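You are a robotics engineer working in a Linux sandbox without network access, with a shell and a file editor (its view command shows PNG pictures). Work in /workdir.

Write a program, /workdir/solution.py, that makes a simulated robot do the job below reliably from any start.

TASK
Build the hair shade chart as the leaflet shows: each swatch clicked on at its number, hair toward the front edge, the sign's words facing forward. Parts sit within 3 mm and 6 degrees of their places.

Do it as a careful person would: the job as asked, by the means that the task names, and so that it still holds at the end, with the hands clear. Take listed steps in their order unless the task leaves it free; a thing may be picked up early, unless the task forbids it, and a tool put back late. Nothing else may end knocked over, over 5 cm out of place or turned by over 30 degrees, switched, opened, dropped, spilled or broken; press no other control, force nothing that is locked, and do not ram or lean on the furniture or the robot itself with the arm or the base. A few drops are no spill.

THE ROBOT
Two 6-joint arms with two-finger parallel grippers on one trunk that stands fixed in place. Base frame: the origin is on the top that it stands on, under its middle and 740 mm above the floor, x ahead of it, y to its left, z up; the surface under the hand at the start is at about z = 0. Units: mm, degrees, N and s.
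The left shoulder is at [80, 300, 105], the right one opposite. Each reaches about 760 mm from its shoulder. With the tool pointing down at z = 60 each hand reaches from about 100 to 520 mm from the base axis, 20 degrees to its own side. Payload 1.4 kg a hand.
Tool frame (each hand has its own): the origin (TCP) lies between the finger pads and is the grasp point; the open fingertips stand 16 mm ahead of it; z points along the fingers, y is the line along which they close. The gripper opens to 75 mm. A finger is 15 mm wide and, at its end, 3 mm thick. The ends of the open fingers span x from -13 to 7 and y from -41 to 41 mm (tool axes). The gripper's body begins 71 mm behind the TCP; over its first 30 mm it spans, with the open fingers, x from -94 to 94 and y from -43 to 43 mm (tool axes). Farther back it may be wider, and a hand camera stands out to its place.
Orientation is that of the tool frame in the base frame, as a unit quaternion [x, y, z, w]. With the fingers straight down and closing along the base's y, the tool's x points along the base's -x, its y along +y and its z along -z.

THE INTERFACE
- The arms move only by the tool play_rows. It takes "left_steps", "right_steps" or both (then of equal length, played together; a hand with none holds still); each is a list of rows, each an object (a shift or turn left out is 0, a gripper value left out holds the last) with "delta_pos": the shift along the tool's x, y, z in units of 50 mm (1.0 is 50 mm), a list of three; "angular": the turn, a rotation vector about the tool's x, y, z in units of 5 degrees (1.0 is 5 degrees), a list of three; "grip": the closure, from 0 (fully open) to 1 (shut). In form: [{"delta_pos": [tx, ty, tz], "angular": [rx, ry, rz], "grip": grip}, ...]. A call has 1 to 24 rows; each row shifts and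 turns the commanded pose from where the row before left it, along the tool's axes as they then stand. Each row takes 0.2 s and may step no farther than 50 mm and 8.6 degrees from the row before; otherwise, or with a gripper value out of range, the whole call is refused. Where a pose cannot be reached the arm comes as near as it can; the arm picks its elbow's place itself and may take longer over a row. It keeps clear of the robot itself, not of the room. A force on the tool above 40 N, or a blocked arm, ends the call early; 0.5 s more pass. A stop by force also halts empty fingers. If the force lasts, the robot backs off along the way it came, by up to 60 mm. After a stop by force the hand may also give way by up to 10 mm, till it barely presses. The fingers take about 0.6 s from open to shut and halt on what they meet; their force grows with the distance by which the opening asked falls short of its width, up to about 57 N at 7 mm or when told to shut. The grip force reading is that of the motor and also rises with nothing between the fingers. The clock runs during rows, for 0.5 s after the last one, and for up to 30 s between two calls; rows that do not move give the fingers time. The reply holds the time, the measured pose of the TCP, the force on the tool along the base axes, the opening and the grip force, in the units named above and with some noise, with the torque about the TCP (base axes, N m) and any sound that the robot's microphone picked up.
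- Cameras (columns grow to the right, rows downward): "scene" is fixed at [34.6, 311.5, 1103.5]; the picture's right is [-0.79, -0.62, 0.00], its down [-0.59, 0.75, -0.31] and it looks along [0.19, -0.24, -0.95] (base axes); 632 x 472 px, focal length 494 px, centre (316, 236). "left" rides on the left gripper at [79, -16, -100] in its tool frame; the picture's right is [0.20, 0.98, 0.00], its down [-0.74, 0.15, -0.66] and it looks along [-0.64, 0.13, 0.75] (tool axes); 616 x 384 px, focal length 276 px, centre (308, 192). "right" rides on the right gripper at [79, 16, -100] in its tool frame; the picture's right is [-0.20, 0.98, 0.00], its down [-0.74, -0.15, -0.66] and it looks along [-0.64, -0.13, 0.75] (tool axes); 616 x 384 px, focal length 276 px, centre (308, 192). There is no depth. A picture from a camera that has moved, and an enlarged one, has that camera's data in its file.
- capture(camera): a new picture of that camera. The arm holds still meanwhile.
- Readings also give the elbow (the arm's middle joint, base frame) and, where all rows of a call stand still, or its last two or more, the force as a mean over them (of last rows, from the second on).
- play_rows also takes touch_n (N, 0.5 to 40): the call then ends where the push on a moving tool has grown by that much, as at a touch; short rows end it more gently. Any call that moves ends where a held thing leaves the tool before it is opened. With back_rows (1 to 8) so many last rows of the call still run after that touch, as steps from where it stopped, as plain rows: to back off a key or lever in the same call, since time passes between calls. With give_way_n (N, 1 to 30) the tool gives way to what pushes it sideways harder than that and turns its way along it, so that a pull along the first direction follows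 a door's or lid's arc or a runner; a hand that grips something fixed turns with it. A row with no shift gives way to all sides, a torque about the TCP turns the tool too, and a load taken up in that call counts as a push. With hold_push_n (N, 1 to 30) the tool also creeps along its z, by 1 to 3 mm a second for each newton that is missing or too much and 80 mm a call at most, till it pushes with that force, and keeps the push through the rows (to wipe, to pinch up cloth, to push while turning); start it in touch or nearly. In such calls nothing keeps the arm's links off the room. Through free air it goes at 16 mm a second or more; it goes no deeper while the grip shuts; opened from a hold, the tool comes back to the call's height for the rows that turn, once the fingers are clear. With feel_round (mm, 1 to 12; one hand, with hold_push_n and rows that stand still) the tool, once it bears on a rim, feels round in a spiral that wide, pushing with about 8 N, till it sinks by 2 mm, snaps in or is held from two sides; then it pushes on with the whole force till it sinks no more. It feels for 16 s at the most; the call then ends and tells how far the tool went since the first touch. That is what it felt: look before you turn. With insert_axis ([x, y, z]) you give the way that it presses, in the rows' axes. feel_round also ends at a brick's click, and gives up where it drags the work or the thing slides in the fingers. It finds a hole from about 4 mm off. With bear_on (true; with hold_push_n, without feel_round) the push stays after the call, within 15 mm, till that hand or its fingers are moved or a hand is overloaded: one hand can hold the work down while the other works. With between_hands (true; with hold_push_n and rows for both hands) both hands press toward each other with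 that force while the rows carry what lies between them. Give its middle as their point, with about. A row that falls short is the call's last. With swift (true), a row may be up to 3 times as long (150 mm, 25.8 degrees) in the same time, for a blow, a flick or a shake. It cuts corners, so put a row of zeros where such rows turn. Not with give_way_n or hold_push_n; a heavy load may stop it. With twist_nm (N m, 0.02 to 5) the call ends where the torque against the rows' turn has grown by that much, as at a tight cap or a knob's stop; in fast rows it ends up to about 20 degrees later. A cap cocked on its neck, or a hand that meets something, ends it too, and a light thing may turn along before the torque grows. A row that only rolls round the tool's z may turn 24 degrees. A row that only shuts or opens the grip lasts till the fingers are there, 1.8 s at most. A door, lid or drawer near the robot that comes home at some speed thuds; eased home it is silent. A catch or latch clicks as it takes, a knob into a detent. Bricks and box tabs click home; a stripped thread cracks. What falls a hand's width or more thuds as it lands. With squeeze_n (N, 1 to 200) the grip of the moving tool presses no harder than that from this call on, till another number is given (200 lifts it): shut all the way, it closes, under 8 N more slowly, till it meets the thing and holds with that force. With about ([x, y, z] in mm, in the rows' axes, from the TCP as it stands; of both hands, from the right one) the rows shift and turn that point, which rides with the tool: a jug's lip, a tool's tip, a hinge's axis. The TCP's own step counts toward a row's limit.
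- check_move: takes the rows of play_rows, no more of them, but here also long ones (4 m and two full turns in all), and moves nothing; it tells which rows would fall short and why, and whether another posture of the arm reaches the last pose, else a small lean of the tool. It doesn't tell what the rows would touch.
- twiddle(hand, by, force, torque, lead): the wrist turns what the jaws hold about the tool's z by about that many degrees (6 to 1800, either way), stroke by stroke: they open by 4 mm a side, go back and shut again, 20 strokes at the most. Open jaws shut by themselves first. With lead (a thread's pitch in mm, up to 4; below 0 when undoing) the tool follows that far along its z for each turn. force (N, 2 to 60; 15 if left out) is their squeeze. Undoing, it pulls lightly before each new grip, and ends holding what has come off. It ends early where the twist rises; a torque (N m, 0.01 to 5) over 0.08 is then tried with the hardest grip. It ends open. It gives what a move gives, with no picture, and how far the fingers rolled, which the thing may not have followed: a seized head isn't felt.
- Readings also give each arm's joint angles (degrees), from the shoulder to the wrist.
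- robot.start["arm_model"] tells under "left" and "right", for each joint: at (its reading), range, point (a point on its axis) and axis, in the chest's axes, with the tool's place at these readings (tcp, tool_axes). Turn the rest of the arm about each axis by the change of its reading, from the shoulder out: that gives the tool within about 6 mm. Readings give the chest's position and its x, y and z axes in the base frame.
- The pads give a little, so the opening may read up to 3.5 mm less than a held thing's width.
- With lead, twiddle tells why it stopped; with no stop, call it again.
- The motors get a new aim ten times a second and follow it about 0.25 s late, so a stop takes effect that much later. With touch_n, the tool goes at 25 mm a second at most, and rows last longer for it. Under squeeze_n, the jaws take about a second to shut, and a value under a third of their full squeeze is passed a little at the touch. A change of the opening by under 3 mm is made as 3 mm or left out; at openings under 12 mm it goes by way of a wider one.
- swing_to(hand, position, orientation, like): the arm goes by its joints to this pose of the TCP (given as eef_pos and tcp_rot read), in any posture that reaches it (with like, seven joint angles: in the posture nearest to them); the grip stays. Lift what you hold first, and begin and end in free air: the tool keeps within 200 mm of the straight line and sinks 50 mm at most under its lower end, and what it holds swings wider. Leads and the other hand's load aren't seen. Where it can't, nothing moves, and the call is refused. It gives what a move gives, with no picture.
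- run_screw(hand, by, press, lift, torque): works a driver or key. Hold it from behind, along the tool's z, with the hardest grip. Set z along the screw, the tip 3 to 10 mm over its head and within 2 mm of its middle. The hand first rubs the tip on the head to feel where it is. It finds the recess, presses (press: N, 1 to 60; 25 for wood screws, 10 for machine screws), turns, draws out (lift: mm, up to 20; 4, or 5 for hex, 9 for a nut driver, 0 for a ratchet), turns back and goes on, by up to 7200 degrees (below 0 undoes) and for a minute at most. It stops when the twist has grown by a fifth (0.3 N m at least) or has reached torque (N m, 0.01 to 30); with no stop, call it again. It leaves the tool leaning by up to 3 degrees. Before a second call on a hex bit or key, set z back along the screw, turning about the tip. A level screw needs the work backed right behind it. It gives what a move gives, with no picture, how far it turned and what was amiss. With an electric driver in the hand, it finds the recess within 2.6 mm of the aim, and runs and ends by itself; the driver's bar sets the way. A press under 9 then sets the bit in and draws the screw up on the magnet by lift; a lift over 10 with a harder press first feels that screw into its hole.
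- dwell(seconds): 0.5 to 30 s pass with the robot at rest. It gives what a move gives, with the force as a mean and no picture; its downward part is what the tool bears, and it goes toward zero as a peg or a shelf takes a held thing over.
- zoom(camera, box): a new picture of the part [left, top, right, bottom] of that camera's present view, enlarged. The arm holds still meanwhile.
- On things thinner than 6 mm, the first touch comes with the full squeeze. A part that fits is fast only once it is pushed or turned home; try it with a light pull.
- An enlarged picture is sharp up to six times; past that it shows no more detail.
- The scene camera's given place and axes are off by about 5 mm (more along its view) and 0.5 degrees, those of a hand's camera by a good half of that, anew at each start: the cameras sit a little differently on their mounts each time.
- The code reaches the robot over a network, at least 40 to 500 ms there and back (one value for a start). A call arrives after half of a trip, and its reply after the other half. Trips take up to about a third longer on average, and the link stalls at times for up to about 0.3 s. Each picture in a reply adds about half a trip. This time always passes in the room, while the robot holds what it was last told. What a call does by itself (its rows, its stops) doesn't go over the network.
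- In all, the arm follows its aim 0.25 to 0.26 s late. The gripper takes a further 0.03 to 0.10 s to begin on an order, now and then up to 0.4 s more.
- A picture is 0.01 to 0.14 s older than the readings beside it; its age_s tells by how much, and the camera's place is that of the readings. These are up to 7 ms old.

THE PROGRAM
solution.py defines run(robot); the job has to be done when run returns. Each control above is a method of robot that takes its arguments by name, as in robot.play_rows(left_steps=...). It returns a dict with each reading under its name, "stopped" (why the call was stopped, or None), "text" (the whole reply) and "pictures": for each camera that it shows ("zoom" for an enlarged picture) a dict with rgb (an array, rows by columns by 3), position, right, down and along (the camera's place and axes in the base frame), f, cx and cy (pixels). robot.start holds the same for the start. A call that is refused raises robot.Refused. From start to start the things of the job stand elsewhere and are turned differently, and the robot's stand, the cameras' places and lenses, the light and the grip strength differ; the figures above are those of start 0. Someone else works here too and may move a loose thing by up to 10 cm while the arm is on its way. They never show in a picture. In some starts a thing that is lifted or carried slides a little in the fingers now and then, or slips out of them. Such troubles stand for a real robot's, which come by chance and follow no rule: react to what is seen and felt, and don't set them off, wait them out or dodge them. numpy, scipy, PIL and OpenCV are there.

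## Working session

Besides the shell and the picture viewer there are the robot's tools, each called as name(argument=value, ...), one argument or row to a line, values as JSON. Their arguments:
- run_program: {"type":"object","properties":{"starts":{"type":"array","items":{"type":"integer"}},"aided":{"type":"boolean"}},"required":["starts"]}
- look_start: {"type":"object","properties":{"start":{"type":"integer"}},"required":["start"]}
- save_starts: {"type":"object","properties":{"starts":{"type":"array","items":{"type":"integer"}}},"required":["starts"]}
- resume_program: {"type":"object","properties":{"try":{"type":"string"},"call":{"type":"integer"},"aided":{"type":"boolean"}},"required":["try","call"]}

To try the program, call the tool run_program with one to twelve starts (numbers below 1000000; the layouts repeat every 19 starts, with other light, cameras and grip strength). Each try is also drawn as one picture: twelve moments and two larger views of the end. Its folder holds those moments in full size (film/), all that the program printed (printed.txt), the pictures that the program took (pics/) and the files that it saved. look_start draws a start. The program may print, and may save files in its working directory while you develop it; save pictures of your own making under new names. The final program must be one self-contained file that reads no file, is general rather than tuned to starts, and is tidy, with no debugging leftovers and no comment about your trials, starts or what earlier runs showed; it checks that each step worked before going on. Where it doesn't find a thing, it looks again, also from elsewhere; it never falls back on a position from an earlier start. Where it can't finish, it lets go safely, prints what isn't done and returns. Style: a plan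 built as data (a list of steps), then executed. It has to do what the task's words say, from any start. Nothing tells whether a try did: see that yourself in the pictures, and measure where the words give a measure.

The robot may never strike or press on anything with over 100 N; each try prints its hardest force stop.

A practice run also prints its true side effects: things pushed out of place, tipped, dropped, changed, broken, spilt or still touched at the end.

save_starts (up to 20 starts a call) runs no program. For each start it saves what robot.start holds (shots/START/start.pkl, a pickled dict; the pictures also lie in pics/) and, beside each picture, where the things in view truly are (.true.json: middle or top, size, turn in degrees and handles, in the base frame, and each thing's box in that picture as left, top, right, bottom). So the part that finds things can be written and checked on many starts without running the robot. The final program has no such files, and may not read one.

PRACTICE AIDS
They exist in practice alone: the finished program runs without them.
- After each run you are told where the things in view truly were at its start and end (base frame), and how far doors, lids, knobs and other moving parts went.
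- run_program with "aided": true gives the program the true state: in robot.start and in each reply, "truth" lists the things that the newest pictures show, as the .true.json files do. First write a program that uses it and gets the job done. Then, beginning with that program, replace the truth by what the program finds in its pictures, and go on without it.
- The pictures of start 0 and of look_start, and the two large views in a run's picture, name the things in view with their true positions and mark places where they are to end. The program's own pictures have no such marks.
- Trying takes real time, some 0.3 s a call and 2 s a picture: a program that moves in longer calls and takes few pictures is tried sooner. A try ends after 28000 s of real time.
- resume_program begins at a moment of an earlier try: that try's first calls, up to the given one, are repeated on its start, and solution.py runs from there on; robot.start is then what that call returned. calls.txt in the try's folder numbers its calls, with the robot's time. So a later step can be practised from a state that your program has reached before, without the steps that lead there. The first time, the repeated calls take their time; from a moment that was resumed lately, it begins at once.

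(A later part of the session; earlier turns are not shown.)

```bash
cd /workdir && cat src/d_parts.py
```

```text
# ---------------------------------------------------------------- the things of the job


def ink(text):
    """Unpacks the darkness (0 to 3) of a print, row by row."""
    return np.frombuffer(zlib.decompress(base64.b64decode(text)), np.uint8).astype(float)


NUMBER_INK = ink(
    "eNrNWO2S4yAMQ+b93/kC/pIN+XE7t712ZrdJXMBYlmwyxo8+APja7yAyJZ7L+sCu55T40SQDcsQz4JnJLaMaxtWwroohHRlvI/A2Ajqf+/hsam9t"
    "ecX7mNvLbeAN6vUOxTbhJXDjsx9CioCyHZ5ArZDM3BPBsbEF4+EIgqNg//ZNjt7fdgdGmQ1rGloDPtX2b7pb+8eia2x45tSNVXfZS91gBSGA+jgi"
    "LygRODu9EppJWRlR0J1LMuoJQ9m5ZzsRLHmwL5AZMAtT2u3FgFytGjKr9JmQi56Oz3V6tW4idfY+wikgviDfw6i/hdZzOBGFg4kURsW2BE5DtAZQ"
    "6tvfya9tmM3gI+QwrGVtZmWw4bP9MSc1yZLn4HB/edw7oxCMoupjeYXgCsD6n4ZxUKuP0AFuoDVsPYyQPoNZFIKcOw2kolHmiGo0FUZKnxu8FK2p"
    "e40q0if4GqguhEYjPVOo6vycmexc7rhklNInxAJOhqCHqCFrUfKGqpeHHb1HcdlGUlCsm0AYBgGFusHkX+faf2RdLZZ5syVjynmjGhM6HzJUy5JV"
    "BLkVsqgOC5A55exeUEoGG6aQeFEFaoUsa5b4CG9Q0l3zyh+Gi55Jlxp1TelPat9FB0ujJ1uYIojc4oaSyZHtg/pmEAZlRAHnQolCHLNciK5skfFi"
    "MOmjIsXShzJtlb4K1KebCYaGLlCEGnzu4SAio1yLiQRdACom4A6baGCPIr7ElfWspEM5oBGeRQxuz03j0DrDEIpQCU5Yko/ZKIVsj1vR+H3pE0ka"
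    "gQ9LsUWkdMGZMzX4xRBfVsFLx9GQtkAldUY3iFwMNpXXGYzea6OvoVkSvaiUbkmx0hNHrGZrY5QUbYrzOzgBtEh9/5BuobU+mk7KGeG21uVLGUXl"
    "R7hKJFR8LGotYXv9cfZ2lWntwFSGtDXOQ5z5PAW9f1R1pREi49DgqkDZo57B/gdQnfLaZI1OjZnU+0xUUhTwzG0Gc5Px47JU8TPmZP9SWkN600Cd"
    "yLBXDaeBT7e0OPBisBxUpdbjVklea86p3wHyBIGfU+oP+4sNdg==").reshape(12, -1)
SIGN_INK = ink(
    "eNq1UwGOwzAIw+b/f74Yk1u6rGt3uqFKSRNsDIGIUwMRl8bV6RUC4PAZdoI5Dc4Dgi8CM3EgHuGvibmKxE6s6zpcuHiDeOAY76Toeifm55XYpCCQ"
    "iof+C/2vYrB4Yu6CBQpXEJkMPIseJVbu9bH0Z8KMVSZ6ndfhDAVi1RZGYFet4FWz9h2K/TozmB6XpuqMCjQWvXz5pNx2YnRz0I4lONpdx1rD9F3Q"
    "kbw9K7K/Ay9gASLObHWuhBKkEVRSmY9+qINynluh1yID/bxOhTYrFrGHZzmtgcou7dHwJNlxvAKPURG+m6L6ASsm4GznDQ79etWpedf1I8OdMfmL"
    "8YvEX6nEPqE3EBsD8A8yfjvqB21vA0w=")

# The leaflet's chart, back row first: the strip's place, its rail's colour and, from the left, each shade's
# number, dot colour and hair colour. Colours are shares of white.
CHART = {
    "natural": (64, (.60, .47, .43), [
        ("1.0", (.24, .23, .24), (.10, .09, .09)), ("4.0", (.39, .30, .27), (.19, .13, .10)),
        ("7.0", (.88, .73, .51), (.61, .46, .30)), ("10.0", (1.0, .98, .92), (.82, .77, .66))]),
    "warm": (-20, (1.0, .66, .43), [
        ("5.6", (.76, .29, .28), (.37, .08, .07)), ("6.4", (.98, .52, .32), (.70, .30, .16)),
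        ("8.3", (1.0, .85, .41), (.70, .49, .19)), ("9.5", (1.0, .78, .85), (.80, .48, .56))]),
    "fashion": (-104, (.58, .43, .80), [
        ("V2", (.48, .31, .79), (.21, .10, .38)), ("B1", (.30, .40, .91), (.16, .24, .58)),
        ("T3", (.31, .78, .80), (.11, .44, .45)), ("S1", (.82, .84, .88), (.42, .43, .46))]),
}
COLUMNS = (78, 26, -26, -78)
WHITE, INK, GOLD, GREEN, WOOD = (.95, .95, .95), "ink", "gold", (.34, .45, .37), (.80, .70, .52)
SLATE, SOOT, PURPLE = (.40, .40, .41), (.30, .27, .27), (.22, .14, .38)
UP, BELOW, FRONT = (0, 0, 1), (0, 0, -1), (-1, 0, 0)
BASE_TOP, PLATE, PEG_X, SOCKET_X, SOCKET_Y, SLOT_FOOT = 16, 4.2, 13, 127.8, 100, 16
UNSEEN = -0.3
PINS = [(row[0] - 4, y) for row in CHART.values() for y in (-109, 109)]


def facing(points, normal):
    return np.c_[points, np.tile(normal, (len(points), 1))]


def coat(box, inset=2.5, step=9):
    """Points with their normals on all faces of a box."""
    box, faces = np.reshape(box, (3, 2)), []
    spans = [np.linspace(lo + inset, hi - inset, max(2, round((hi - lo) / step))) for lo, hi in box]
    for a, side in itertools.product(range(3), range(2)):
        faces.append(facing(grid(*spans[:a], [box[a, side]], *spans[a + 1:]), (2 * side - 1) * np.eye(3)[a]))
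    return np.vstack(faces)


class Entry:
    """One stage of fitting a part: it is aimed at the first pose on the base, coming from some way in front of it,
    and is then led through the others.

    The probes are points of the part. They are aimed within some millimetres in x and y, and the part has gone in
    if they end less than `under` above their final height. If not, the stage is tried again with the next nudge,
    which is given along the fingers' faces and across them.
    """

    RING = np.array([(0, 0), (0, 0), (1, 0), (-1, 0), (0, 1), (0, -1), (2, 0), (-2, 0)])
    LINE = np.outer([0, 0, 1, -1, 0.5, -0.5, 2, -2, 1.5, -1.5, 3, -3, 4, -4], (0, 1))

    def __init__(self, poses, probes, within, under, nudges, in_front=0):
        self.poses, self.probes, self.within, self.under = np.array(poses), probes, within, under
        self.nudges, self.in_front = nudges, in_front


class Thing:
    """Something on the table, with its pose T once it has been found.

    paint: (colour, points with normals). stances: the ways it can lie, of which the first `usual` are likely.
    proof: the score of a sighting that leaves no doubt. evidence: how far its last sighting went beyond that.
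    mirages: where it seemed to be but was not. blunders: the moves with it that went wrong.
    rests: the ways it may be set down. pinches: (point, closing axis, width, cost). seat: its place on the base.
    skews: the angles by which the fingers may lean off its faces, which come square as they shut.
    """

    stances = rests = [np.eye(3)]
    pinches, skews, seat, clicks, small = (), [0], None, False, False
    swivel, usual, proof, grip_step, rest_fee = 180, 1, 1.1, 7.5, 1

    def __init__(self, name):
        self.name, self.blunders, self.mirages = name, [], []
        self.clicked = self.stuck = False
        self.lose()

    def lose(self):
        self.T, self.evidence, self.clues, self.seated = None, UNSEEN, [], False

    def marks(self, view, T):
        """How well the fine detail agrees with a pose: above 0 for, below 0 against."""
        return 0.0

    def twins(self):
        """The motions that leave its outer form as it is."""
        return [np.eye(4)]

    def seen_at(self, sighting):
        """Takes a new pose, turned the way that the fine detail in the last few views speaks for."""
        T, self.evidence = sighting.T, sighting.evidence
        clues = [(sighting.view, T)] + self.clues[:3]
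        twin = max(self.twins(), key=lambda twin: sum(0.6 ** age * self.marks(v, P @ twin) for age, (v, P) in enumerate(clues)))
        self.T, self.clues = T @ twin, [(v, P @ twin) for v, P in clues]


class Base(Thing):
    swivel = 40
    shape = Shape([block(0, 0, 296, 260, 0, 14), block(0, 0, 292, 256, 14, BASE_TOP)]
                  + [wall for s in (-1, 1) for wall in frame_of(SOCKET_X, s * SOCKET_Y, 26.6, 26.6, 3.9, BASE_TOP, 28)],
                  [(x, y, z, r) for x, y in PINS for z, r in ((29, 2.6), (27.3, 4), (BASE_TOP, 4))],
                  [block(x, y, 6, 6, BASE_TOP, 28.8) for x, y in PINS], bevel=0.2)
    paint = [(SLATE, facing(grid(np.linspace(-141, 141, 8), np.linspace(-123, 123, 8), [BASE_TOP]), UP))]


class Tray(Thing):
    swivel, proof = 40, 0.95
    shape = Shape([block(0, 0, 320, 270, 0, 6)], lines=[(grid([-154, 154], [-129, 129], [6])[[0, 1, 3, 2, 0]], UP)])
    paint = [(colour, facing(np.r_[grid([-x, x], np.linspace(-y, y, 7), [6]), grid(np.linspace(-x, x, 9), [-y, y], [6])], UP))
             for colour, x, y in ((GREEN, 148, 123), (WOOD, 157, 132))]


class Leaflet(Thing):
    """Its frame lies in the leaning sheet, at the middle of the lower edge."""

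    swivel, stances, proof = 10, [Ry(-60)], 0.85
    shape = Shape([(0, 302.4, -210.5, 210.5, -1, 0)], soft=[(0, 300, -205, 205, -3, -1)], bevel=0.1,
                  lines=[(grid([x], [-201, 201], [0]), UP) for x in (7.7, 95.3, 183, 270.6)]
                  + [(grid([x, 270], [y], [0]), UP) for x, y in ((8, 201.5), (8, 100.7), (95, 0), (95, -100.7), (8, -201.5))])
    paint = [(SOOT, facing(np.r_[grid([25, 45, 65], [10, 40, -110, -140], [0]), grid([205, 225], [140, 160], [0])], UP)),
             (SLATE, facing(grid([125, 205], [50, -50, -151], [0]), UP)),
             (WHITE, facing(np.r_[grid([15, 45, 70], [-192, -70, -35, 80, 105]), grid([286], [-30, -80, -130, -190])] @ np.eye(2, 3), UP))]


class Strip(Thing):
    shape = Shape([block(0, 0, 80, 240, 0, PLATE), (24.2, 40, -120, 120, PLATE, 20)]
                  + [block(PEG_X, y, 10, 10, PLATE, 11.2) for y in COLUMNS],
                  [(-4, y, PLATE, 4.5) for y in (-109, 109)] + [(-19, y, PLATE + 0.1, 9) for y in COLUMNS], bevel=0.75)
    pinches = [((32.1, y, 12.5), 0, 15.8, abs(y) / 150) for y in (0, -52, 52)] + [((PEG_X, y, 12.5), 1, 10, 5) for y in (-26, 26)]
    middle, skews = np.array([14, 0, 6]), [0, -7, 7, -14, 14]

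    def __init__(self, row):
        super().__init__(row + " strip")
        x, rail, shades = CHART[row]
        self.seat = shift(x, 0, BASE_TOP)
        self.entries = [Entry([shift(z=z) @ self.seat for z in (16.5, -5)], grid([-4], [-109, 109], [0]), 1, 5, 1.6 * Entry.RING)]
        self.paint = ([(rail, facing(grid([29, 36], [-113, -52, 0, 52, 113], [20]), UP)),
                       (WHITE, facing(grid([-34, -10], [-97, -52, 0, 52, 97], [PLATE]), UP))]
                      + [(dot, facing(grid([-23, -15], [y - 4, y + 4], [PLATE]), UP)) for y, (_, dot, _) in zip(COLUMNS, shades)])


class Swatch(Thing):
    clicks, small, proof = True, True, 1.5
    stances = [np.eye(3), Rx(90), Rx(-90), Rx(180), Ry(90)]
    rests = [np.eye(3), Ry(90)]
    shape = Shape([block(0, 0, 19, 22, 0, 17)], soft=[(-40, -16, -11, 11, 0, 11), (-16, -9, -8, 8, 0, 11), (-48, -40, -7, 7, 0, 5)],
                  lines=[(grid([-5.2, 5.2], [-5.2, 5.2], [0])[[0, 1, 3, 2, 0]], BELOW)],
                  tube=[(-50, 4.9, 2.6, 3), (-46, 7, 3.7, 3.3), (-40, 9.4, 4.5, 3.9), (-34, 11.1, 5, 4.8), (-28, 11.6, 5.4, 5.5),
                        (-20, 10.8, 5.6, 5.9), (-15, 9.3, 5.1, 6.3), (-10, 6.9, 4.4, 6.8)], step=1.5, bevel=0.7)
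    pinches = [((-1, 0, 9.5), 1, 22, 0), ((-4, 0, 9.5), 1, 22, 0.02), ((0, 0, 8.5), 2, 17, 0), ((-28, 0, 6.5), 1, 22, 3)]
    middle = np.array([-12, 0, 8])

    def __init__(self, row, column):
        x, _, shades = CHART[row]
        number, _, hair = shades[column]
        super().__init__("swatch " + number)
        self.seat = shift(x + PEG_X, COLUMNS[column], BASE_TOP + PLATE)
        self.entries = [Entry([shift(z=z) @ self.seat for z in (10.5, -7)], np.zeros((1, 3)), 0.8, 2.5, 1.4 * Entry.RING, 4)]
        self.number = NUMBER_INK[4 * list(CHART).index(row) + column]
        self.paint = [(hair, coat((-44, -15, -7, 7, 2, 9))), (INK, facing(grid([0], [-3, 0, 3], [17]), UP)),
                      (WHITE, coat(self.shape.boxes[0], 2))]

    def marks(self, view, T):
        label, underside = grid(np.linspace(6, -6, 17), np.linspace(9, -9, 25), [17]), grid(*[np.linspace(-7.5, 7.5, 5)] * 2, [0])
        return view.reads(T, label, UP, self.number) + 0.6 * view.reads(T, underside, BELOW, 1.0 * (np.abs(underside).max(1) < 5))


class Post(Thing):
    """Its slot opens toward its own -y. It goes in leaning: one corner dips into the socket and is drawn to its walls."""

    stances, usual, proof, small = [np.eye(3), Ry(90), Ry(20)], 2, 1.5, True
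    rests = [np.eye(3)] + [Ry(90) @ Rz(turn) for turn in (0, 90, 180, 270)]
    shape = Shape([block(0, 0, 18, 18, 0, 70)], step=1.5, bevel=0.7)
    paint = [(GOLD, coat(shape.boxes[0]))]
    pinches = [((0, 0, z), axis, 18, (54 - z) / 150) for z in (54, 40, 16) for axis in (0, 1)]
    middle = np.array([0, 0, 35])

    def __init__(self, name, side):
        super().__init__(name)
        socket, facing_in = shift(SOCKET_X, side * SOCKET_Y, BASE_TOP), pose(Rz(90 - 90 * side))
        self.seat = socket @ facing_in
        way = [socket @ shift(-out, side * out, z) @ turned_about((-9, 9 * side, 0), Ry(-lean) @ Rx(-side * lean)) @ facing_in
               for out, z, lean in ((-3, 15, 6), (-3, 8, 6), (5, 6, 6), (5, 3, 5), (3, 1, 1), (0, -5, 0))]
        self.entries = [Entry(way, np.zeros((1, 3)), 1.3, 4, 1.6 * Entry.RING)]

    def twins(self):
        return [turned_about(self.middle, Rx(flip) @ Rz(turn)) for flip in (0, 180) for turn in (0, 90, 180, 270)]

    def marks(self, view, T):
        side = view.contrast(T, grid([0], [-9], np.linspace(22, 64, 8)), (0, -1, 0), (5.8, 0, 0))
        foot = view.contrast(T, grid([0], [-9], [4, 7, 10]), (0, -1, 0), (5.8, 0, 0))
        end = view.contrast(T, grid([-1, 1], [-7, -5], [70]), UP, (5.8, 0, 0))
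        return 0.5 * side + 0.5 * end - 0.5 * max(foot, 0)


class Sign(Thing):
    """It goes in one corner at a time, the right one first."""

    grip_step, rest_fee = 3.75, 5
    seat = shift(SOCKET_X, 0, BASE_TOP + SLOT_FOOT)
    stances = [np.eye(3), Ry(90), Ry(-90)]
    shape = Shape([block(0, 0, 4, 192, 0, 62)], lines=[([(-2, -95, 9), (-2, 95, 9)], FRONT)], bevel=0.3)
    paint = [(PURPLE, facing(grid([-2], [-90, -50, -25, 0, 25, 50, 90], [5]), FRONT)),
             (INK, facing(grid([-2], np.linspace(-75, 75, 11), [33]), FRONT)),
             (WHITE, np.vstack([facing(grid([2 * s], np.linspace(-90, 90, 7), [18, 57]), (s, 0, 0)) for s in (-1, 1)]))]
    pinches = [((0, y, 52), 0, 4, abs(y) / 150) for y in range(-70, 71, 10)]
    middle = np.array([0, 0, 31])

    def __init__(self, name):
        super().__init__(name)
        right, left = corners = grid([0], [-96, 96], [0])
        way = [self.seat @ shift(0, y, z) @ turned_about(right, Rx(roll))
               for y, z, roll in ((2, 57.5, 5), (2, 45, 5), (-2, 44, 4), (-2, 41, 1), (0, 30, 0), (0, -4, 0))]
        self.entries = [Entry(way[:2], [right], (0.5, 1.2), 50, 0.9 * Entry.LINE),
                        Entry(way[2:4], [left], (0.5, 1.2), 50, 0.9 * Entry.LINE),
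                        Entry(way[4:], corners, 2, 4, 1.5 * Entry.RING)]

    def marks(self, view, T):
        return view.reads(T, grid([-2], np.linspace(52, 18, 18), np.linspace(88, -88, 89))[:, [0, 2, 1]], FRONT, SIGN_INK)
```

```bash
cd /workdir && cat src/f_arm.py src/i_job.py
```

```text
# ---------------------------------------------------------------- the arms

PINCH = np.array([-1, 0, 11])
# A finger's sections from its tip on: z, x from, x to, thickness.
FINGER = np.array([(16, -3, 5, 3), (13, -9, 7.4, 3), (6, -14, 7.4, 3.4), (-4.5, -21, 7, 4), (-11, -26, 7.5, 6.3), (-18, -30, 8, 8.5),
                   (-25, -35, 8.5, 11), (-32, -40, 9, 13), (-42, -47, 10, 16), (-53, -54, 13, 21), (-65, -62, 16, 26)])
BODY = np.vstack([grid(np.linspace(-94, 94, 10), np.linspace(-45, 45, 6), [-71]), grid([-94, -50, 0], [-58, 58], [-71, -100]),
                  grid([60, 85, 108], [-40, -20, 0, 20, 40], [-78, -120]), grid([-85, -5], [-40, 0, 40], [-170, -260])])
REST = np.array([-35, 0, 95, 65, 90, 0.0])
HIDEOUTS = [np.r_[turn, bends] for turn in (-135, -112, -90, -68) for bends in ((35, 45, 80, 90, 0.0), REST[1:])]
STIFFNESS = np.radians([80, 80, 80, 10, 10, 10]) * 1000
SLACK, LAG = np.array([0.3, 0.35, 0.35, 0.5, 0.5, 0.5]), np.array([0.12, 0.33, 0.33, 0.28, 0.25, 0.2])


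def finger_points(width):
    return np.vstack([grid(np.linspace(x0, x1, 4), [s * width / 2, s * (width / 2 + thick)], [z])
                      for s in (-1, 1) for z, x0, x1, thick in FINGER])


def finger_shape(width):
    outline = ([(10.3, 17.1, -45), (7, 4, -4.5), (7.4, 3, 12)], [(5.1, 0, 16), (-2.9, 0, 16)], [(-8.9, 0, 13), (-40, 0, -32)])
    return Shape([], soft=[(0, 1, 0, 1, -301, -300)], step=1.5,
                 lines=[([(x, s * (width / 2 + y), z) for x, y, z in line], (1, 0, 0)) for s in (-1, 1) for line in outline])


class Chain:
    """Kinematics of an arm with six joints: turn, three bends, a sideways bend and roll."""

    def __init__(self, model, chest):
        q, self.limits, P = (np.delete(np.array(model[key], float), 2, 0) for key in ("at", "range", "point"))
        P += chest
        self.side, self.foot = np.sign(model["axis"][0][2]), np.r_[P[0, :2], 0]
        r, _, z = ((P - self.foot) @ Rz(self.side * q[0])).T
        plane = z + 1j * r
        self.shoulder, self.upper, self.fore = plane[1], abs(plane[2] - plane[1]), abs(plane[3] - plane[2])
        self.kink = np.degrees(np.angle(plane[3] - plane[2])) - q[1] - q[2]
        self.wrist = ((plane[4] - plane[3]) / np.exp(1j * np.radians(q[1:4].sum()))).real
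        self.tip = np.zeros(3)
        self.tip = app(inv(self.fk(q)), np.add(model["tcp"], chest))

    def joints(self, q):
        """Shoulder, elbow and the two wrist points."""
        slope = np.radians(np.cumsum(q[..., 1:4], -1) + (0, self.kink, 0))
        links = np.exp(1j * slope) * (self.upper, self.fore, self.wrist)
        plane = self.shoulder + np.cumsum(np.concatenate([0 * links[..., :1], links], -1), -1)
        turn = np.radians(self.side * q[..., :1])
        return self.foot + np.stack([plane.imag * np.cos(turn), plane.imag * np.sin(turn), plane.real], -1)

    def fk(self, q):
        arm = np.stack([self.side * q[..., 0], q[..., 1:4].sum(-1), self.side * (q[..., 4] - 90)], -1)
        roll = Rotation.from_rotvec(self.side * q[..., 5:] * UP, degrees=True)
        T = np.tile(np.eye(4), q.shape[:-1] + (1, 1))
        T[..., :3, :3] = (Rotation.from_euler("ZYX", arm, degrees=True) * roll).as_matrix()
        T[..., :3, 3] = self.joints(q)[..., 3, :] + T[..., :3, :3] @ self.tip
        return T

    def ik(self, T):
        """Joint angles for poses. Out of reach, the elbow comes out straight."""
        R = T[..., :3, :3]
        x, y, z = np.moveaxis(T[..., :3, 3] - R @ self.tip - self.foot, -1, 0)
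        turn = np.arctan2(y, x)
        c, s = np.cos(turn)[..., None], np.sin(turn)[..., None]
        out, across = c * R[..., 0, :] + s * R[..., 1, :], c * R[..., 1, :] - s * R[..., 0, :]
        pitch = np.arctan2(out[..., 2], R[..., 2, 2]) % (2 * np.pi)
        span = z + 1j * np.hypot(x, y) - self.wrist * np.exp(1j * pitch) - self.shoulder
        bend = np.arccos(np.clip((abs(span) ** 2 - self.upper ** 2 - self.fore ** 2) / (2 * self.upper * self.fore), -1, 1))
        lift, elbow = np.angle(span / (self.upper + self.fore * np.exp(1j * bend))), bend - np.radians(self.kink)
        return np.degrees(np.stack([self.side * turn, lift, elbow, pitch - lift - elbow,
                                    np.pi / 2 - self.side * np.arcsin(np.clip(across[..., 2], -1, 1)),
                                    self.side * np.arctan2(across[..., 0], across[..., 1])], -1))

    def room(self, q):
        """Degrees left to the nearest joint limit; a nearly straight elbow counts as one."""
        return np.minimum(np.minimum(q - self.limits[:, 0], self.limits[:, 1] - q).min(-1), (q[..., 2] + self.kink - 10) / 3)

    def jacobian(self, q):
        """The tool's twist, in its own axes, for a degree of each joint."""
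        return np.array([to_twist(T) for T in inv(self.fk(q)) @ self.fk(q + 0.01 * np.eye(6))]).T / 0.01


class Correction:
    """Where the tool truly is for given joint readings, learnt from pictures by a Kalman filter.

    The state holds the stand's offset, each joint's offset and sag, and a smooth remainder at the tool.
    """

    WAVES = 40

    def __init__(self, chain):
        rng = np.random.default_rng(0)
        self.chain, self.phases = chain, rng.uniform(0, 2 * np.pi, self.WAVES)
        self.waves = rng.normal(size=(self.WAVES, 6)) / (25, 30, 50, 40, 40, 70)
        sigma = np.r_[10, 10, 2, 0.3, 0.3, 0.6, np.tile([1.8, 0.4, 0.4, 0.4, 0.4], 6), 1, 1, 1, 0.3, 0.3, 0.3,
                      np.tile([1.5, 1.5, 1, 0.3, 0.3, 0.3], self.WAVES) * np.sqrt(2 / self.WAVES)]
        self.x, self.P = np.zeros(len(sigma)), np.diag(sigma ** 2)

    def terms(self, q):
        loads = np.r_[1, np.sin(np.radians(np.r_[np.cumsum(q[1:4]), q[4] - 90]))]
        return loads, np.r_[1, np.cos(self.waves @ q + self.phases)]

    def errors(self, q):
        loads, waves = self.terms(q)
        return from_twist(self.x[:6]), self.x[6:36].reshape(6, 5) @ loads, from_twist(waves @ self.x[36:].reshape(-1, 6))

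    def tool(self, q):
        stand, offsets, rest = self.errors(q)
        return stand @ self.chain.fk(q + offsets) @ rest

    def readings(self, T, near):
        """The joint readings that go with true poses, taking the errors as they are near some readings."""
        stand, offsets, rest = self.errors(near)
        return self.chain.ik(inv(stand) @ T @ inv(rest)) - offsets

    def slopes(self, q):
        T, (loads, waves) = self.tool(q), self.terms(q)
        stand = np.array([to_twist(inv(T) @ from_twist(d) @ T) for d in 0.01 * np.eye(6)]).T / 0.01
        return np.c_[stand, np.kron(self.chain.jacobian(q + self.errors(q)[1]), loads), np.kron(waves, np.eye(6))]

    def doubt(self, q):
        H = self.slopes(q)
        return H @ self.P @ H.T

    def learn(self, q, T, cov):
        before, noise = self.x, 4 * cov + np.diag([0.4, 0.4, 0.4, 0.12, 0.12, 0.12]) ** 2
        for _ in range(2):
            H = self.slopes(q)
            gain = self.P @ H.T @ inv(H @ self.P @ H.T + noise)
            self.x = before + gain @ (to_twist(inv(self.tool(q)) @ T) + H @ (self.x - before))
        self.P = self.P - gain @ H @ self.P


class Setback(Exception):
    """A move did not do what it should."""


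class Link:
    """The robot, with its latest readings and how often it was stopped. Clicks are put down to the part being worked on."""

    def __init__(self, robot):
        self.robot, self.state, self.stops, self.work = robot, robot.start, 0, None

    def call(self, name, **arguments):
        try:
            reply = getattr(self.robot, name)(**arguments)
        except self.robot.Refused as refusal:
            raise Setback(f"{name} was refused: {refusal}") from refusal
        called(name, arguments, reply)  #D
        if "left_eef_pos" in reply:
            self.state = reply
        snapped, popped = (str(reply.get("heard")).rfind(sound) for sound in ("snap", "pop"))
        if self.work and snapped != popped:
            self.work.clicked = snapped > popped
        if reply.get("stopped") or "out of reach" in reply["text"]:
            self.stops += 1
            raise Setback(reply.get("stopped") or "the arm fell short")
        return reply

    def view(self, camera, zoom=1):
        """A camera's view, put together from enlarged pictures wherever it shows the table."""
        whole = self.call("capture", camera=camera)["pictures"][camera]
        view = View(whole)
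        if zoom == 1:
            return view
        tile, uv = view.size / zoom, np.clip(view.project(grid(*np.linspace(*TABLE, 20).T, [0, 80])), 1, view.size - 1)
        cells = np.unique((uv - uv.min(0)) // (tile - 3), axis=0)
        boxes = [np.r_[start, start + tile].tolist() for start in np.minimum(uv.min(0) + cells * (tile - 3), view.size - tile)]
        return View(stitch(whole, [self.call("zoom", camera=camera, box=box)["pictures"]["zoom"] for box in boxes], zoom))


class Arm:
    """One arm. Joint angles are always as read; poses of the tool are always true ones."""

    def __init__(self, link, hand):
        self.link, self.hand = link, hand
        self.chain = Chain(link.state["arm_model"][hand], link.state["chest position"])
        self.correction, self.fix = Correction(self.chain), np.eye(4)
        self.aim, self.droop, self.anchored = self.q, np.zeros(6), None
        self.held = self.hold = self.first_hold = self.taken_at = None
        view = View(link.state["pictures"][hand])
        view.T = inv(self.read_pose) @ view.T
        fingers = fit([view], [(finger_shape(self.width), np.eye(4))], shift(*view.T[:3, 3]), (2.5, 2.5, 2.5, 0.15, 0.15, 0.15))
        self.mount = inv(fingers.move) @ view.T if fingers.score > 0.5 else view.T

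    def reading(self, name):
        return np.array(self.link.state[f"{self.hand}_{name}"], float)

    @property
    def read_pose(self):
        return pose(Rotation.from_quat(self.reading("tcp_rot")).as_matrix(), self.reading("eef_pos"))

    @property
    def q(self):
        return self.chain.ik(self.read_pose)

    @property
    def width(self):
        return float(self.reading("gripper_width"))

    @property
    def tool(self):
        return self.correction.tool(self.q) @ self.fix

    def angles(self, T):
        q = self.q
        for _ in range(3):
            q = self.correction.readings(T @ inv(self.fix), q)
        return q

    def push(self, force, at):
        """How far the joints' aims must lead for a force at a point."""
        T = self.tool
        wrench = np.r_[force @ T[:3, :3], np.degrees(1) ** -1 * np.cross(at - T[:3, 3], force) @ T[:3, :3]]
        return np.degrees(self.chain.jacobian(self.q).T @ wrench) / STIFFNESS

    def anchor(self):
        """Rows are steps from the commanded pose, which a stop shifts. This sets it to a known one again."""
        if self.anchored != self.link.stops or gap(self.chain.fk(self.aim), self.read_pose)[0] > 15:
            q = self.q
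            self.link.call("swing_to", hand=self.hand, position=list(self.reading("eef_pos")),
                           orientation=list(self.reading("tcp_rot")), like=list(self.reading("joint angles")))
            self.aim, self.droop, self.anchored = q, np.zeros(6), self.link.stops

    def play(self, path, width=None):
        """Plays one row for each set of joint angles."""
        limits = self.chain.limits + (0.5, -0.5)
        limits[2, 0] = 5 - self.chain.kink
        aims = [self.aim]
        for q in np.clip(np.array(path) + self.droop, *limits.T):
            distance, angle = gap(self.chain.fk(aims[-1]), self.chain.fk(q))
            aims += list(np.linspace(aims[-1], q, int(max(distance / 48, angle / 8.3)) + 2)[1:])
        poses = self.chain.fk(np.array(aims))
        rows = [{"delta_pos": list(x[:3] / 50), "angular": list(x[3:] / 5)} for x in map(to_twist, inv(poses[:-1]) @ poses[1:])]
        if width is not None:
            rows[0]["grip"] = float(np.clip(1 - width / 75, 0, 1))
        for first in range(0, len(rows), 24):
            self.link.call("play_rows", **{self.hand + "_steps": rows[first:first + 24]})
        self.aim = aims[-1]

    def paced(self, corners, speed):
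        """Rows through some sets of joint angles, at a share of the top speed, with a soft start and end."""
        corners = [self.aim - self.droop] + list(corners)
        fine = np.vstack([np.linspace(a, b, 20) for a, b in zip(corners, corners[1:])])
        poses = self.chain.fk(fine)
        steps = inv(poses[:-1]) @ poses[1:]
        turns = np.degrees(Rotation.from_matrix(steps[:, :3, :3]).magnitude())
        effort = np.r_[0, np.cumsum(np.maximum(norm(steps[:, :3, 3]) / 47, turns / 8.1) + 1e-6)] / speed
        count = np.arange(int(effort[-1] + 2.7))
        marks = np.cumsum(np.minimum(1, 0.37 * (1 + np.minimum(count, count[::-1]))))
        return np.array([np.interp(marks / marks[-1] * effort[-1], effort, joint) for joint in fine.T]).T

    def shaken(self, q):
        """Rows that sway round some joint angles less and less, which leaves no joint stuck by friction."""
        return q + np.outer([1, -0.8, 0.62, -0.48, 0.36, -0.26, 0.17, -0.09, 0], 1.7 * SLACK * (1, 1, -1, 1, 1, 1))

    def straight(self, poses, speed):
        """Rows along straight lines through some poses, each joint's aim leading by what its friction takes."""
        poses = [self.correction.tool(self.aim - self.droop) @ self.fix, *poses]
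        path = self.paced([self.angles(between(A, B, s)) for A, B in zip(poses, poses[1:]) for s in (1 / 3, 2 / 3, 1)], speed)
        trends = itertools.accumulate(np.diff([self.q, *path], axis=0), lambda trend, step: np.clip(trend + step / 0.4, -1, 1),
                                      initial=np.zeros(6))
        return path + LAG * np.array(list(trends))[1:]

    def glide(self, T, speed=0.25, width=None):
        self.play(self.straight([T], speed), width)

    def settle(self, *poses, width=None):
        """Brings the tool to a pose nearby, by way of others, as closely as its friction allows."""
        q = self.angles(poses[-1])
        if self.chain.room(q) < 0:
            raise Setback("it is out of reach")
        path = self.straight(poses, 0.22)[:-1] if gap(self.tool, poses[-1])[0] > 5 else []
        self.play([*path, *self.shaken(q)], width)
        note("   settle", to_twist(inv(poses[-1]) @ self.tool), q - self.q, self.droop)  #D
        distance, miss = gap(self.tool, poses[-1])[0], q - self.q
        if distance > 9:
            self.anchored = None
            raise Setback("the hand is held up")
        if distance < 4.5:
            self.droop = np.clip(self.droop + 0.8 * miss - 0.45 * np.clip(miss, -0.25, 0.25), -0.9, 0.9)

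    def grip(self, width):
        self.play([self.aim - self.droop] * 2, width)

    def mask(self, view, q):
        """Masks the arm, at some joint angles, in another camera's view."""
        joints = np.vstack([self.chain.foot, self.chain.joints(q)])
        for a, b in zip(joints, joints[1:]):
            view.cover(np.vstack([end + grid(*[[-38, 38]] * 3) @ Rz(self.chain.side * q[0]).T for end in (a, b)]))
        view.cover(app(self.correction.tool(q), np.vstack([BODY, finger_points(self.width)])))

    def view(self, zoom=1):
        """A picture of the hand's camera with the gripper masked."""
        view, T = self.link.view(self.hand, zoom), self.tool
        view.T = T @ self.mount
        for finger in np.split(finger_points(self.width), 2):
            view.cover(app(T, finger[finger[:, 2] > -5]), 3 * zoom)
            view.cover(app(T, finger[finger[:, 2] < -4]), 4 * zoom)
        view.cover(app(T, grid([-94, 5], [-60, 60], [-66, -80])), 5 * zoom)
        return view


# ---------------------------------------------------------------- the job

LOOKOUTS = np.array([(5, 0, 100, 68, 90, 0), (45, 5, 100, 62, 90, 30), (50, 25, 75, 70, 100, -50)], float)
PRESS_FORCES, MOST_MOVES, MOST_SETBACKS = (24, 33), 14, 4


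class Builder:
    def __init__(self, robot, parts):
        self.link, self.world = Link(robot), World(parts)
        self.arms = [Arm(self.link, hand) for hand in ("left", "right")]
        self.eyes = Eyes(self.link, self.arms, self.world)
        self.stale = self.upset = False

    # Moving about

    def sweep(self, arm, goal, width=None):
        """Moves an arm to some joint angles, over whatever is in the way."""
        arm.anchor()
        arm.fix = np.eye(4)
        corners = route(arm, goal, self.world.relief(arm.held), width or arm.width)
        arm.play([*arm.paced(corners, 0.7 if arm.held else 1), goal], width)

    def clear_away(self, but=None):
        for arm in self.arms:
            if arm is not but and arm.q[0] > REST[0] + 5:
                self.sweep(arm, REST)

    def travel(self, arm, T, width=None):
        self.clear_away(but=arm)
        arm.fix = np.eye(4)
        self.sweep(arm, arm.angles(T), width)

    # Looking

    def survey(self):
        """Swings both arms out of the scene camera's sight and finds everything."""
        aside = np.r_[-90, REST[1:]]
        for arm in self.arms:
            self.sweep(arm, aside)
            arm.play(arm.paced([self.eyes.hideout(arm)], 1))
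        try:
            self.eyes.survey()
        finally:
            for arm in self.arms:
                arm.play(arm.paced([aside, REST], 1))
                arm.anchored = None
        self.stale = False

    def look_around(self, wanted):
        """Looks from the scene camera, and then from the hands for as long as more is wanted."""
        self.survey()
        for arm, q in itertools.product(reversed(self.arms), LOOKOUTS):
            if wanted():
                self.clear_away(but=arm)
                self.sweep(arm, q, 75)
                view = self.eyes.look(arm)
                snap("cal", view, self.world.shapes())  #D
                if view.placed and self.world.doubtful():
                    self.eyes.hunt(arm.view(zoom=1.875), self.world.doubtful(), around(view.onto(view.c, 0), 250))

    def get_ready(self):
        """Finds everything. Looking from all lookouts also teaches where the hands truly are."""
        self.look_around(lambda: True)
        sign = self.world.parts[-1]
        if sign.T is not None:
            self.world.fixtures.append((HOLDER, shift(z=-sign.T[2, 3]) @ sign.T))

    def sight(self, arm):
        """Where the held part is over the chart, by a fresh picture."""
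        view = self.eyes.look(arm, at_chart=True)
        if not view.placed:
            raise Setback("the chart is not where it was")
        self.eyes.in_hand(view, arm)

    # Handling a part

    def approach(self, thing, move):
        """Hovers over a thing and tells whether it lies as the move expects."""
        expected, tool = thing.T, thing.T @ move.grip
        self.travel(move.arm, shift(z=headroom(thing, thing.T, tool)) @ tool, max(move.width + 13, 45))
        self.eyes.examine(self.eyes.look(move.arm), thing)
        return max(gap(expected, thing.T)) < 8

    def pick(self, thing, move):
        arm, T = move.arm, thing.T @ move.grip
        T[2, 3] += max(0, 3.2 - self.world.relief(thing).clearance(app(T, finger_points(move.width + 2)), 0))
        arm.settle(shift(z=headroom(thing, thing.T, T) - 10) @ T, T, width=move.width + 13)
        if gap(arm.tool, T)[0] > 2:
            arm.settle(T)
        arm.grip(0)
        note("  width", arm.width)  #D
        if not max(move.width - 5.5, 1.5) < arm.width < move.width + 2:
            raise Setback("the fingers missed it")
        hold, pinch, axis = inv(arm.tool) @ thing.T, app(move.grip, PINCH), np.abs(move.grip[:3, 1]).argmax()
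        squared = rotv(np.cross(hold[:3, axis] * np.sign(hold[1, axis]), (0, 1, 0))) @ hold[:3, :3]
        arm.hold = arm.first_hold = pose(squared, app(hold, pinch) * (1, 0, 1) - squared @ pinch)
        arm.held, arm.taken_at = thing, thing.T
        thing.clicked = False
        record("grip", self.eyes, arm.view(), thing, arm)  #D
        spy(arm, "grip")  #D
        arm.glide(shift(z=HOVER) @ arm.tool)

    def let_go(self, arm, rest=None):
        """Opens the fingers with the arm relaxed, and lifts them clear. The part comes to lie as high and level as its rest."""
        thing, rise = arm.held, HOVER
        if thing:
            thing.T, arm.held = arm.tool @ arm.hold, None
            if rest is not None:
                thing.T = pose(rest[:3, :3], np.r_[thing.T[:2, 3], rest[2, 3]])
            rise = headroom(thing, thing.T, arm.tool)
        arm.play([arm.q] * 3, min(arm.width + 13, 75))
        arm.glide(shift(z=rise) @ arm.tool)

    def put_down(self, thing, move):
        arm = move.arm
        self.travel(arm, shift(z=20) @ move.target @ inv(arm.hold))
        self.eyes.in_hand(self.eyes.look(arm), arm)
        arm.play(arm.straight([shift(z=z) @ move.target @ inv(arm.hold) for z in (12, -2)], 0.2))
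        self.let_go(arm, move.target)

    def enter(self, arm, entry):
        """Leads the held part through one stage of its way in, again and again till it has gone in."""
        def probes(T):
            return app(arm.tool @ arm.hold, entry.probes) - app(T, entry.probes)

        for nudge in entry.nudges:
            across = unit(arm.tool[:3, 1] * (1, 1, 0))
            way = shift(*nudge @ [np.cross(across, UP), across]) @ self.world.base.T @ entry.poses
            lifted, aim = shift(z=max(0, -probes(way[0])[:, 2].min())) @ arm.tool, way[0] @ inv(arm.hold)
            arm.settle(lifted, shift(-entry.in_front) @ aim, aim)
            self.sight(arm)
            for _ in range(4):
                note("  aim", nudge, probes(way[0]))  #D
                if probes(way[0])[:, 2].min() > 4:
                    arm.glide(shift(-entry.in_front, 0, 3) @ arm.tool)
                    arm.glide(shift(-entry.in_front) @ way[0] @ inv(arm.hold))
                elif (np.abs(probes(way[0])[:, :2]) < entry.within).all():
                    break
                arm.settle(way[0] @ inv(arm.hold))
            way = way @ inv(arm.hold)
            arm.play([*arm.straight(way[1:], 0.1), *arm.shaken(arm.angles(way[-1]))[2:]])
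            note("  DOWN", probes(self.world.seat(arm.held)), arm.reading("wrist_force"))  #D
            if probes(self.world.seat(arm.held))[:, 2].max() < entry.under:
                return
        raise Setback("it does not go in")

    def insert(self, thing, move):
        arm = move.arm
        self.travel(arm, self.world.way_in(thing)[0] @ inv(arm.hold))
        self.sight(arm)
        for entry in thing.entries:
            self.enter(arm, entry)
        self.let_go(arm)
        thing.T = move.target
        self.eyes.examine(self.eyes.look(arm, at_chart=True), thing)
        note("  RESULT", thing.name, to_twist(inv(move.target) @ thing.T))  #D

    def press_home(self, thing, move):
        """Presses on a swatch's clip with the shut fingertips till it is heard to click."""
        arm, R = move.arm, (self.world.seat(thing) @ move.grip)[:3, :3]
        tip, top = np.array([1 - np.clip(30 * R[2, 0], -3, 3), 0, 16]), app(self.world.seat(thing), (0, 0, thing.shape.hi[2]))
        above, touching, clear = (pose(R, top + (0, 0, z) - R @ tip) for z in (5, -2.5, 18))
        for force in PRESS_FORCES:
            arm.settle(above, width=0)
            pressing = arm.angles(touching) + np.outer([0.15, 0.4, 0.7, 0.92, 1, 1, 0.7, 0.35, 0.1], arm.push(np.array([0, 0, -force]), top))
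            arm.play([*arm.straight([touching], 0.1), *pressing, *map(arm.angles, (touching, above, clear))])
            note("  pressed", force, thing.clicked)  #D
            if thing.clicked:
                return

    def take_back(self, arm):
        """Returns what a hand still holds to where it was taken. Tried for a second time, it leaves that undone."""
        thing, origin, arm.taken_at = arm.held, arm.taken_at, None
        arm.grip(0)
        if arm.width < 1.5:
            arm.held = None
            thing.lose()
        elif origin is not None:
            arm.glide(shift(z=max(0, 95 - app(arm.tool @ arm.hold, thing.shape.corners)[:, 2].min())) @ arm.tool)
            self.travel(arm, shift(z=HOVER) @ origin @ inv(arm.hold))
            arm.glide(origin @ inv(arm.hold), 0.15)
            self.let_go(arm, origin)

    def recover(self):
        """After a setback, brings both hands into free air and empty."""
        for arm in self.arms if self.upset else ():
            arm.anchor()
            if arm.held:
                self.take_back(arm)
            if arm.held or self.world.relief().clearance(app(arm.tool, finger_points(arm.width)), 10) < 5:
                self.let_go(arm)
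        self.upset = False

    def choose_move(self, thing):
        checkpoint(self, thing.name)  #D
        if thing.T is None or self.stale:
            self.look_around(lambda: thing.evidence < 0)
        move = None if thing.T is None else next_move(self.world, self.arms, thing)
        if move is None:
            raise Setback("it is not to be seen" if thing.T is None else "no hand can take it")
        note(" move", move.arm.hand, round(move.cost, 2), move.final, move.target[:3, 3], round(yaw_of(move.target)), round(tilt_of(move.target)), "grip", move.grip[:3, 2], app(move.grip, PINCH))  #D
        return move

    def make(self, thing, move):
        if not self.approach(thing, move):
            return
        if not self.world.in_place(thing) or thing.stuck and not thing.clicked:
            self.pick(thing, move)
            (self.insert if move.final else self.put_down)(thing, move)
        if self.world.in_place(thing):
            if thing.clicks and not thing.clicked:
                self.press_home(thing, move)
            thing.T, thing.stuck = self.world.seat(thing), thing.clicks and not thing.clicked
            thing.seated = not thing.stuck

    def advance(self, thing):
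        """Takes a part one move nearer to its seat. Till it is through, the move counts as one that went wrong."""
        self.recover()
        move, self.link.work = self.choose_move(thing), thing
        thing.blunders.append(move)
        self.make(thing, move)
        thing.blunders.pop()

    def attempt(self, action, *arguments):
        try:
            action(*arguments)
            return True
        except Setback as trouble:
            print("Setback:", trouble)
            note("SETBACK", trouble)  #D
            self.upset = self.stale = True
            return False

    def fit(self, thing):
        """Makes move after move, and starts afresh after setbacks, till a part is in its seat."""
        setbacks = 0
        for _ in range(MOST_MOVES):
            if thing.seated or setbacks == MOST_SETBACKS:
                return
            setbacks += not self.attempt(self.advance, thing)

    def carry_out(self, step):
        """Fits a step's parts, looks the whole chart over, and sees again to whatever is not found in its seat."""
        if all(part.seated for part in step.needs) and not all(part.seated for part in step.parts):
            for part in step.parts:
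                self.fit(part)
            fitted = self.world.chart()[1:]
            self.recover()
            self.survey()
            for part in fitted:
                self.fit(part)

    def finish(self):
        """Leaves both hands empty and clear."""
        for action in (self.recover, self.recover, self.clear_away):
            self.attempt(action)


Step = collections.namedtuple("Step", "parts needs")


def make_plan():
    """The leaflet's steps in their order: the parts to fit, and those that must be in place for it."""
    strips, posts = {row: Strip(row) for row in CHART}, [Post("left post", 1), Post("right post", -1)]
    return [Step(list(strips.values()), needs=[]),
            *(Step([Swatch(row, column) for column in range(len(COLUMNS))], needs=[strips[row]]) for row in CHART),
            Step(posts, needs=[]),
            Step([Sign("sign")], needs=posts)]


def run(robot):
    plan = make_plan()
    builder = Builder(robot, [part for step in plan for part in step.parts])
    builder.plan = plan  #D
    if any(builder.attempt(builder.get_ready) for _ in range(2)):
        for step in plan * 2:
            builder.attempt(builder.carry_out, step)
    builder.finish()
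    undone = [part.name for part in builder.world.loose()]
    print("Not done: " + ", ".join(undone) if undone else "The shade chart is built.")
    checkpoint(builder, "end")  #D
```

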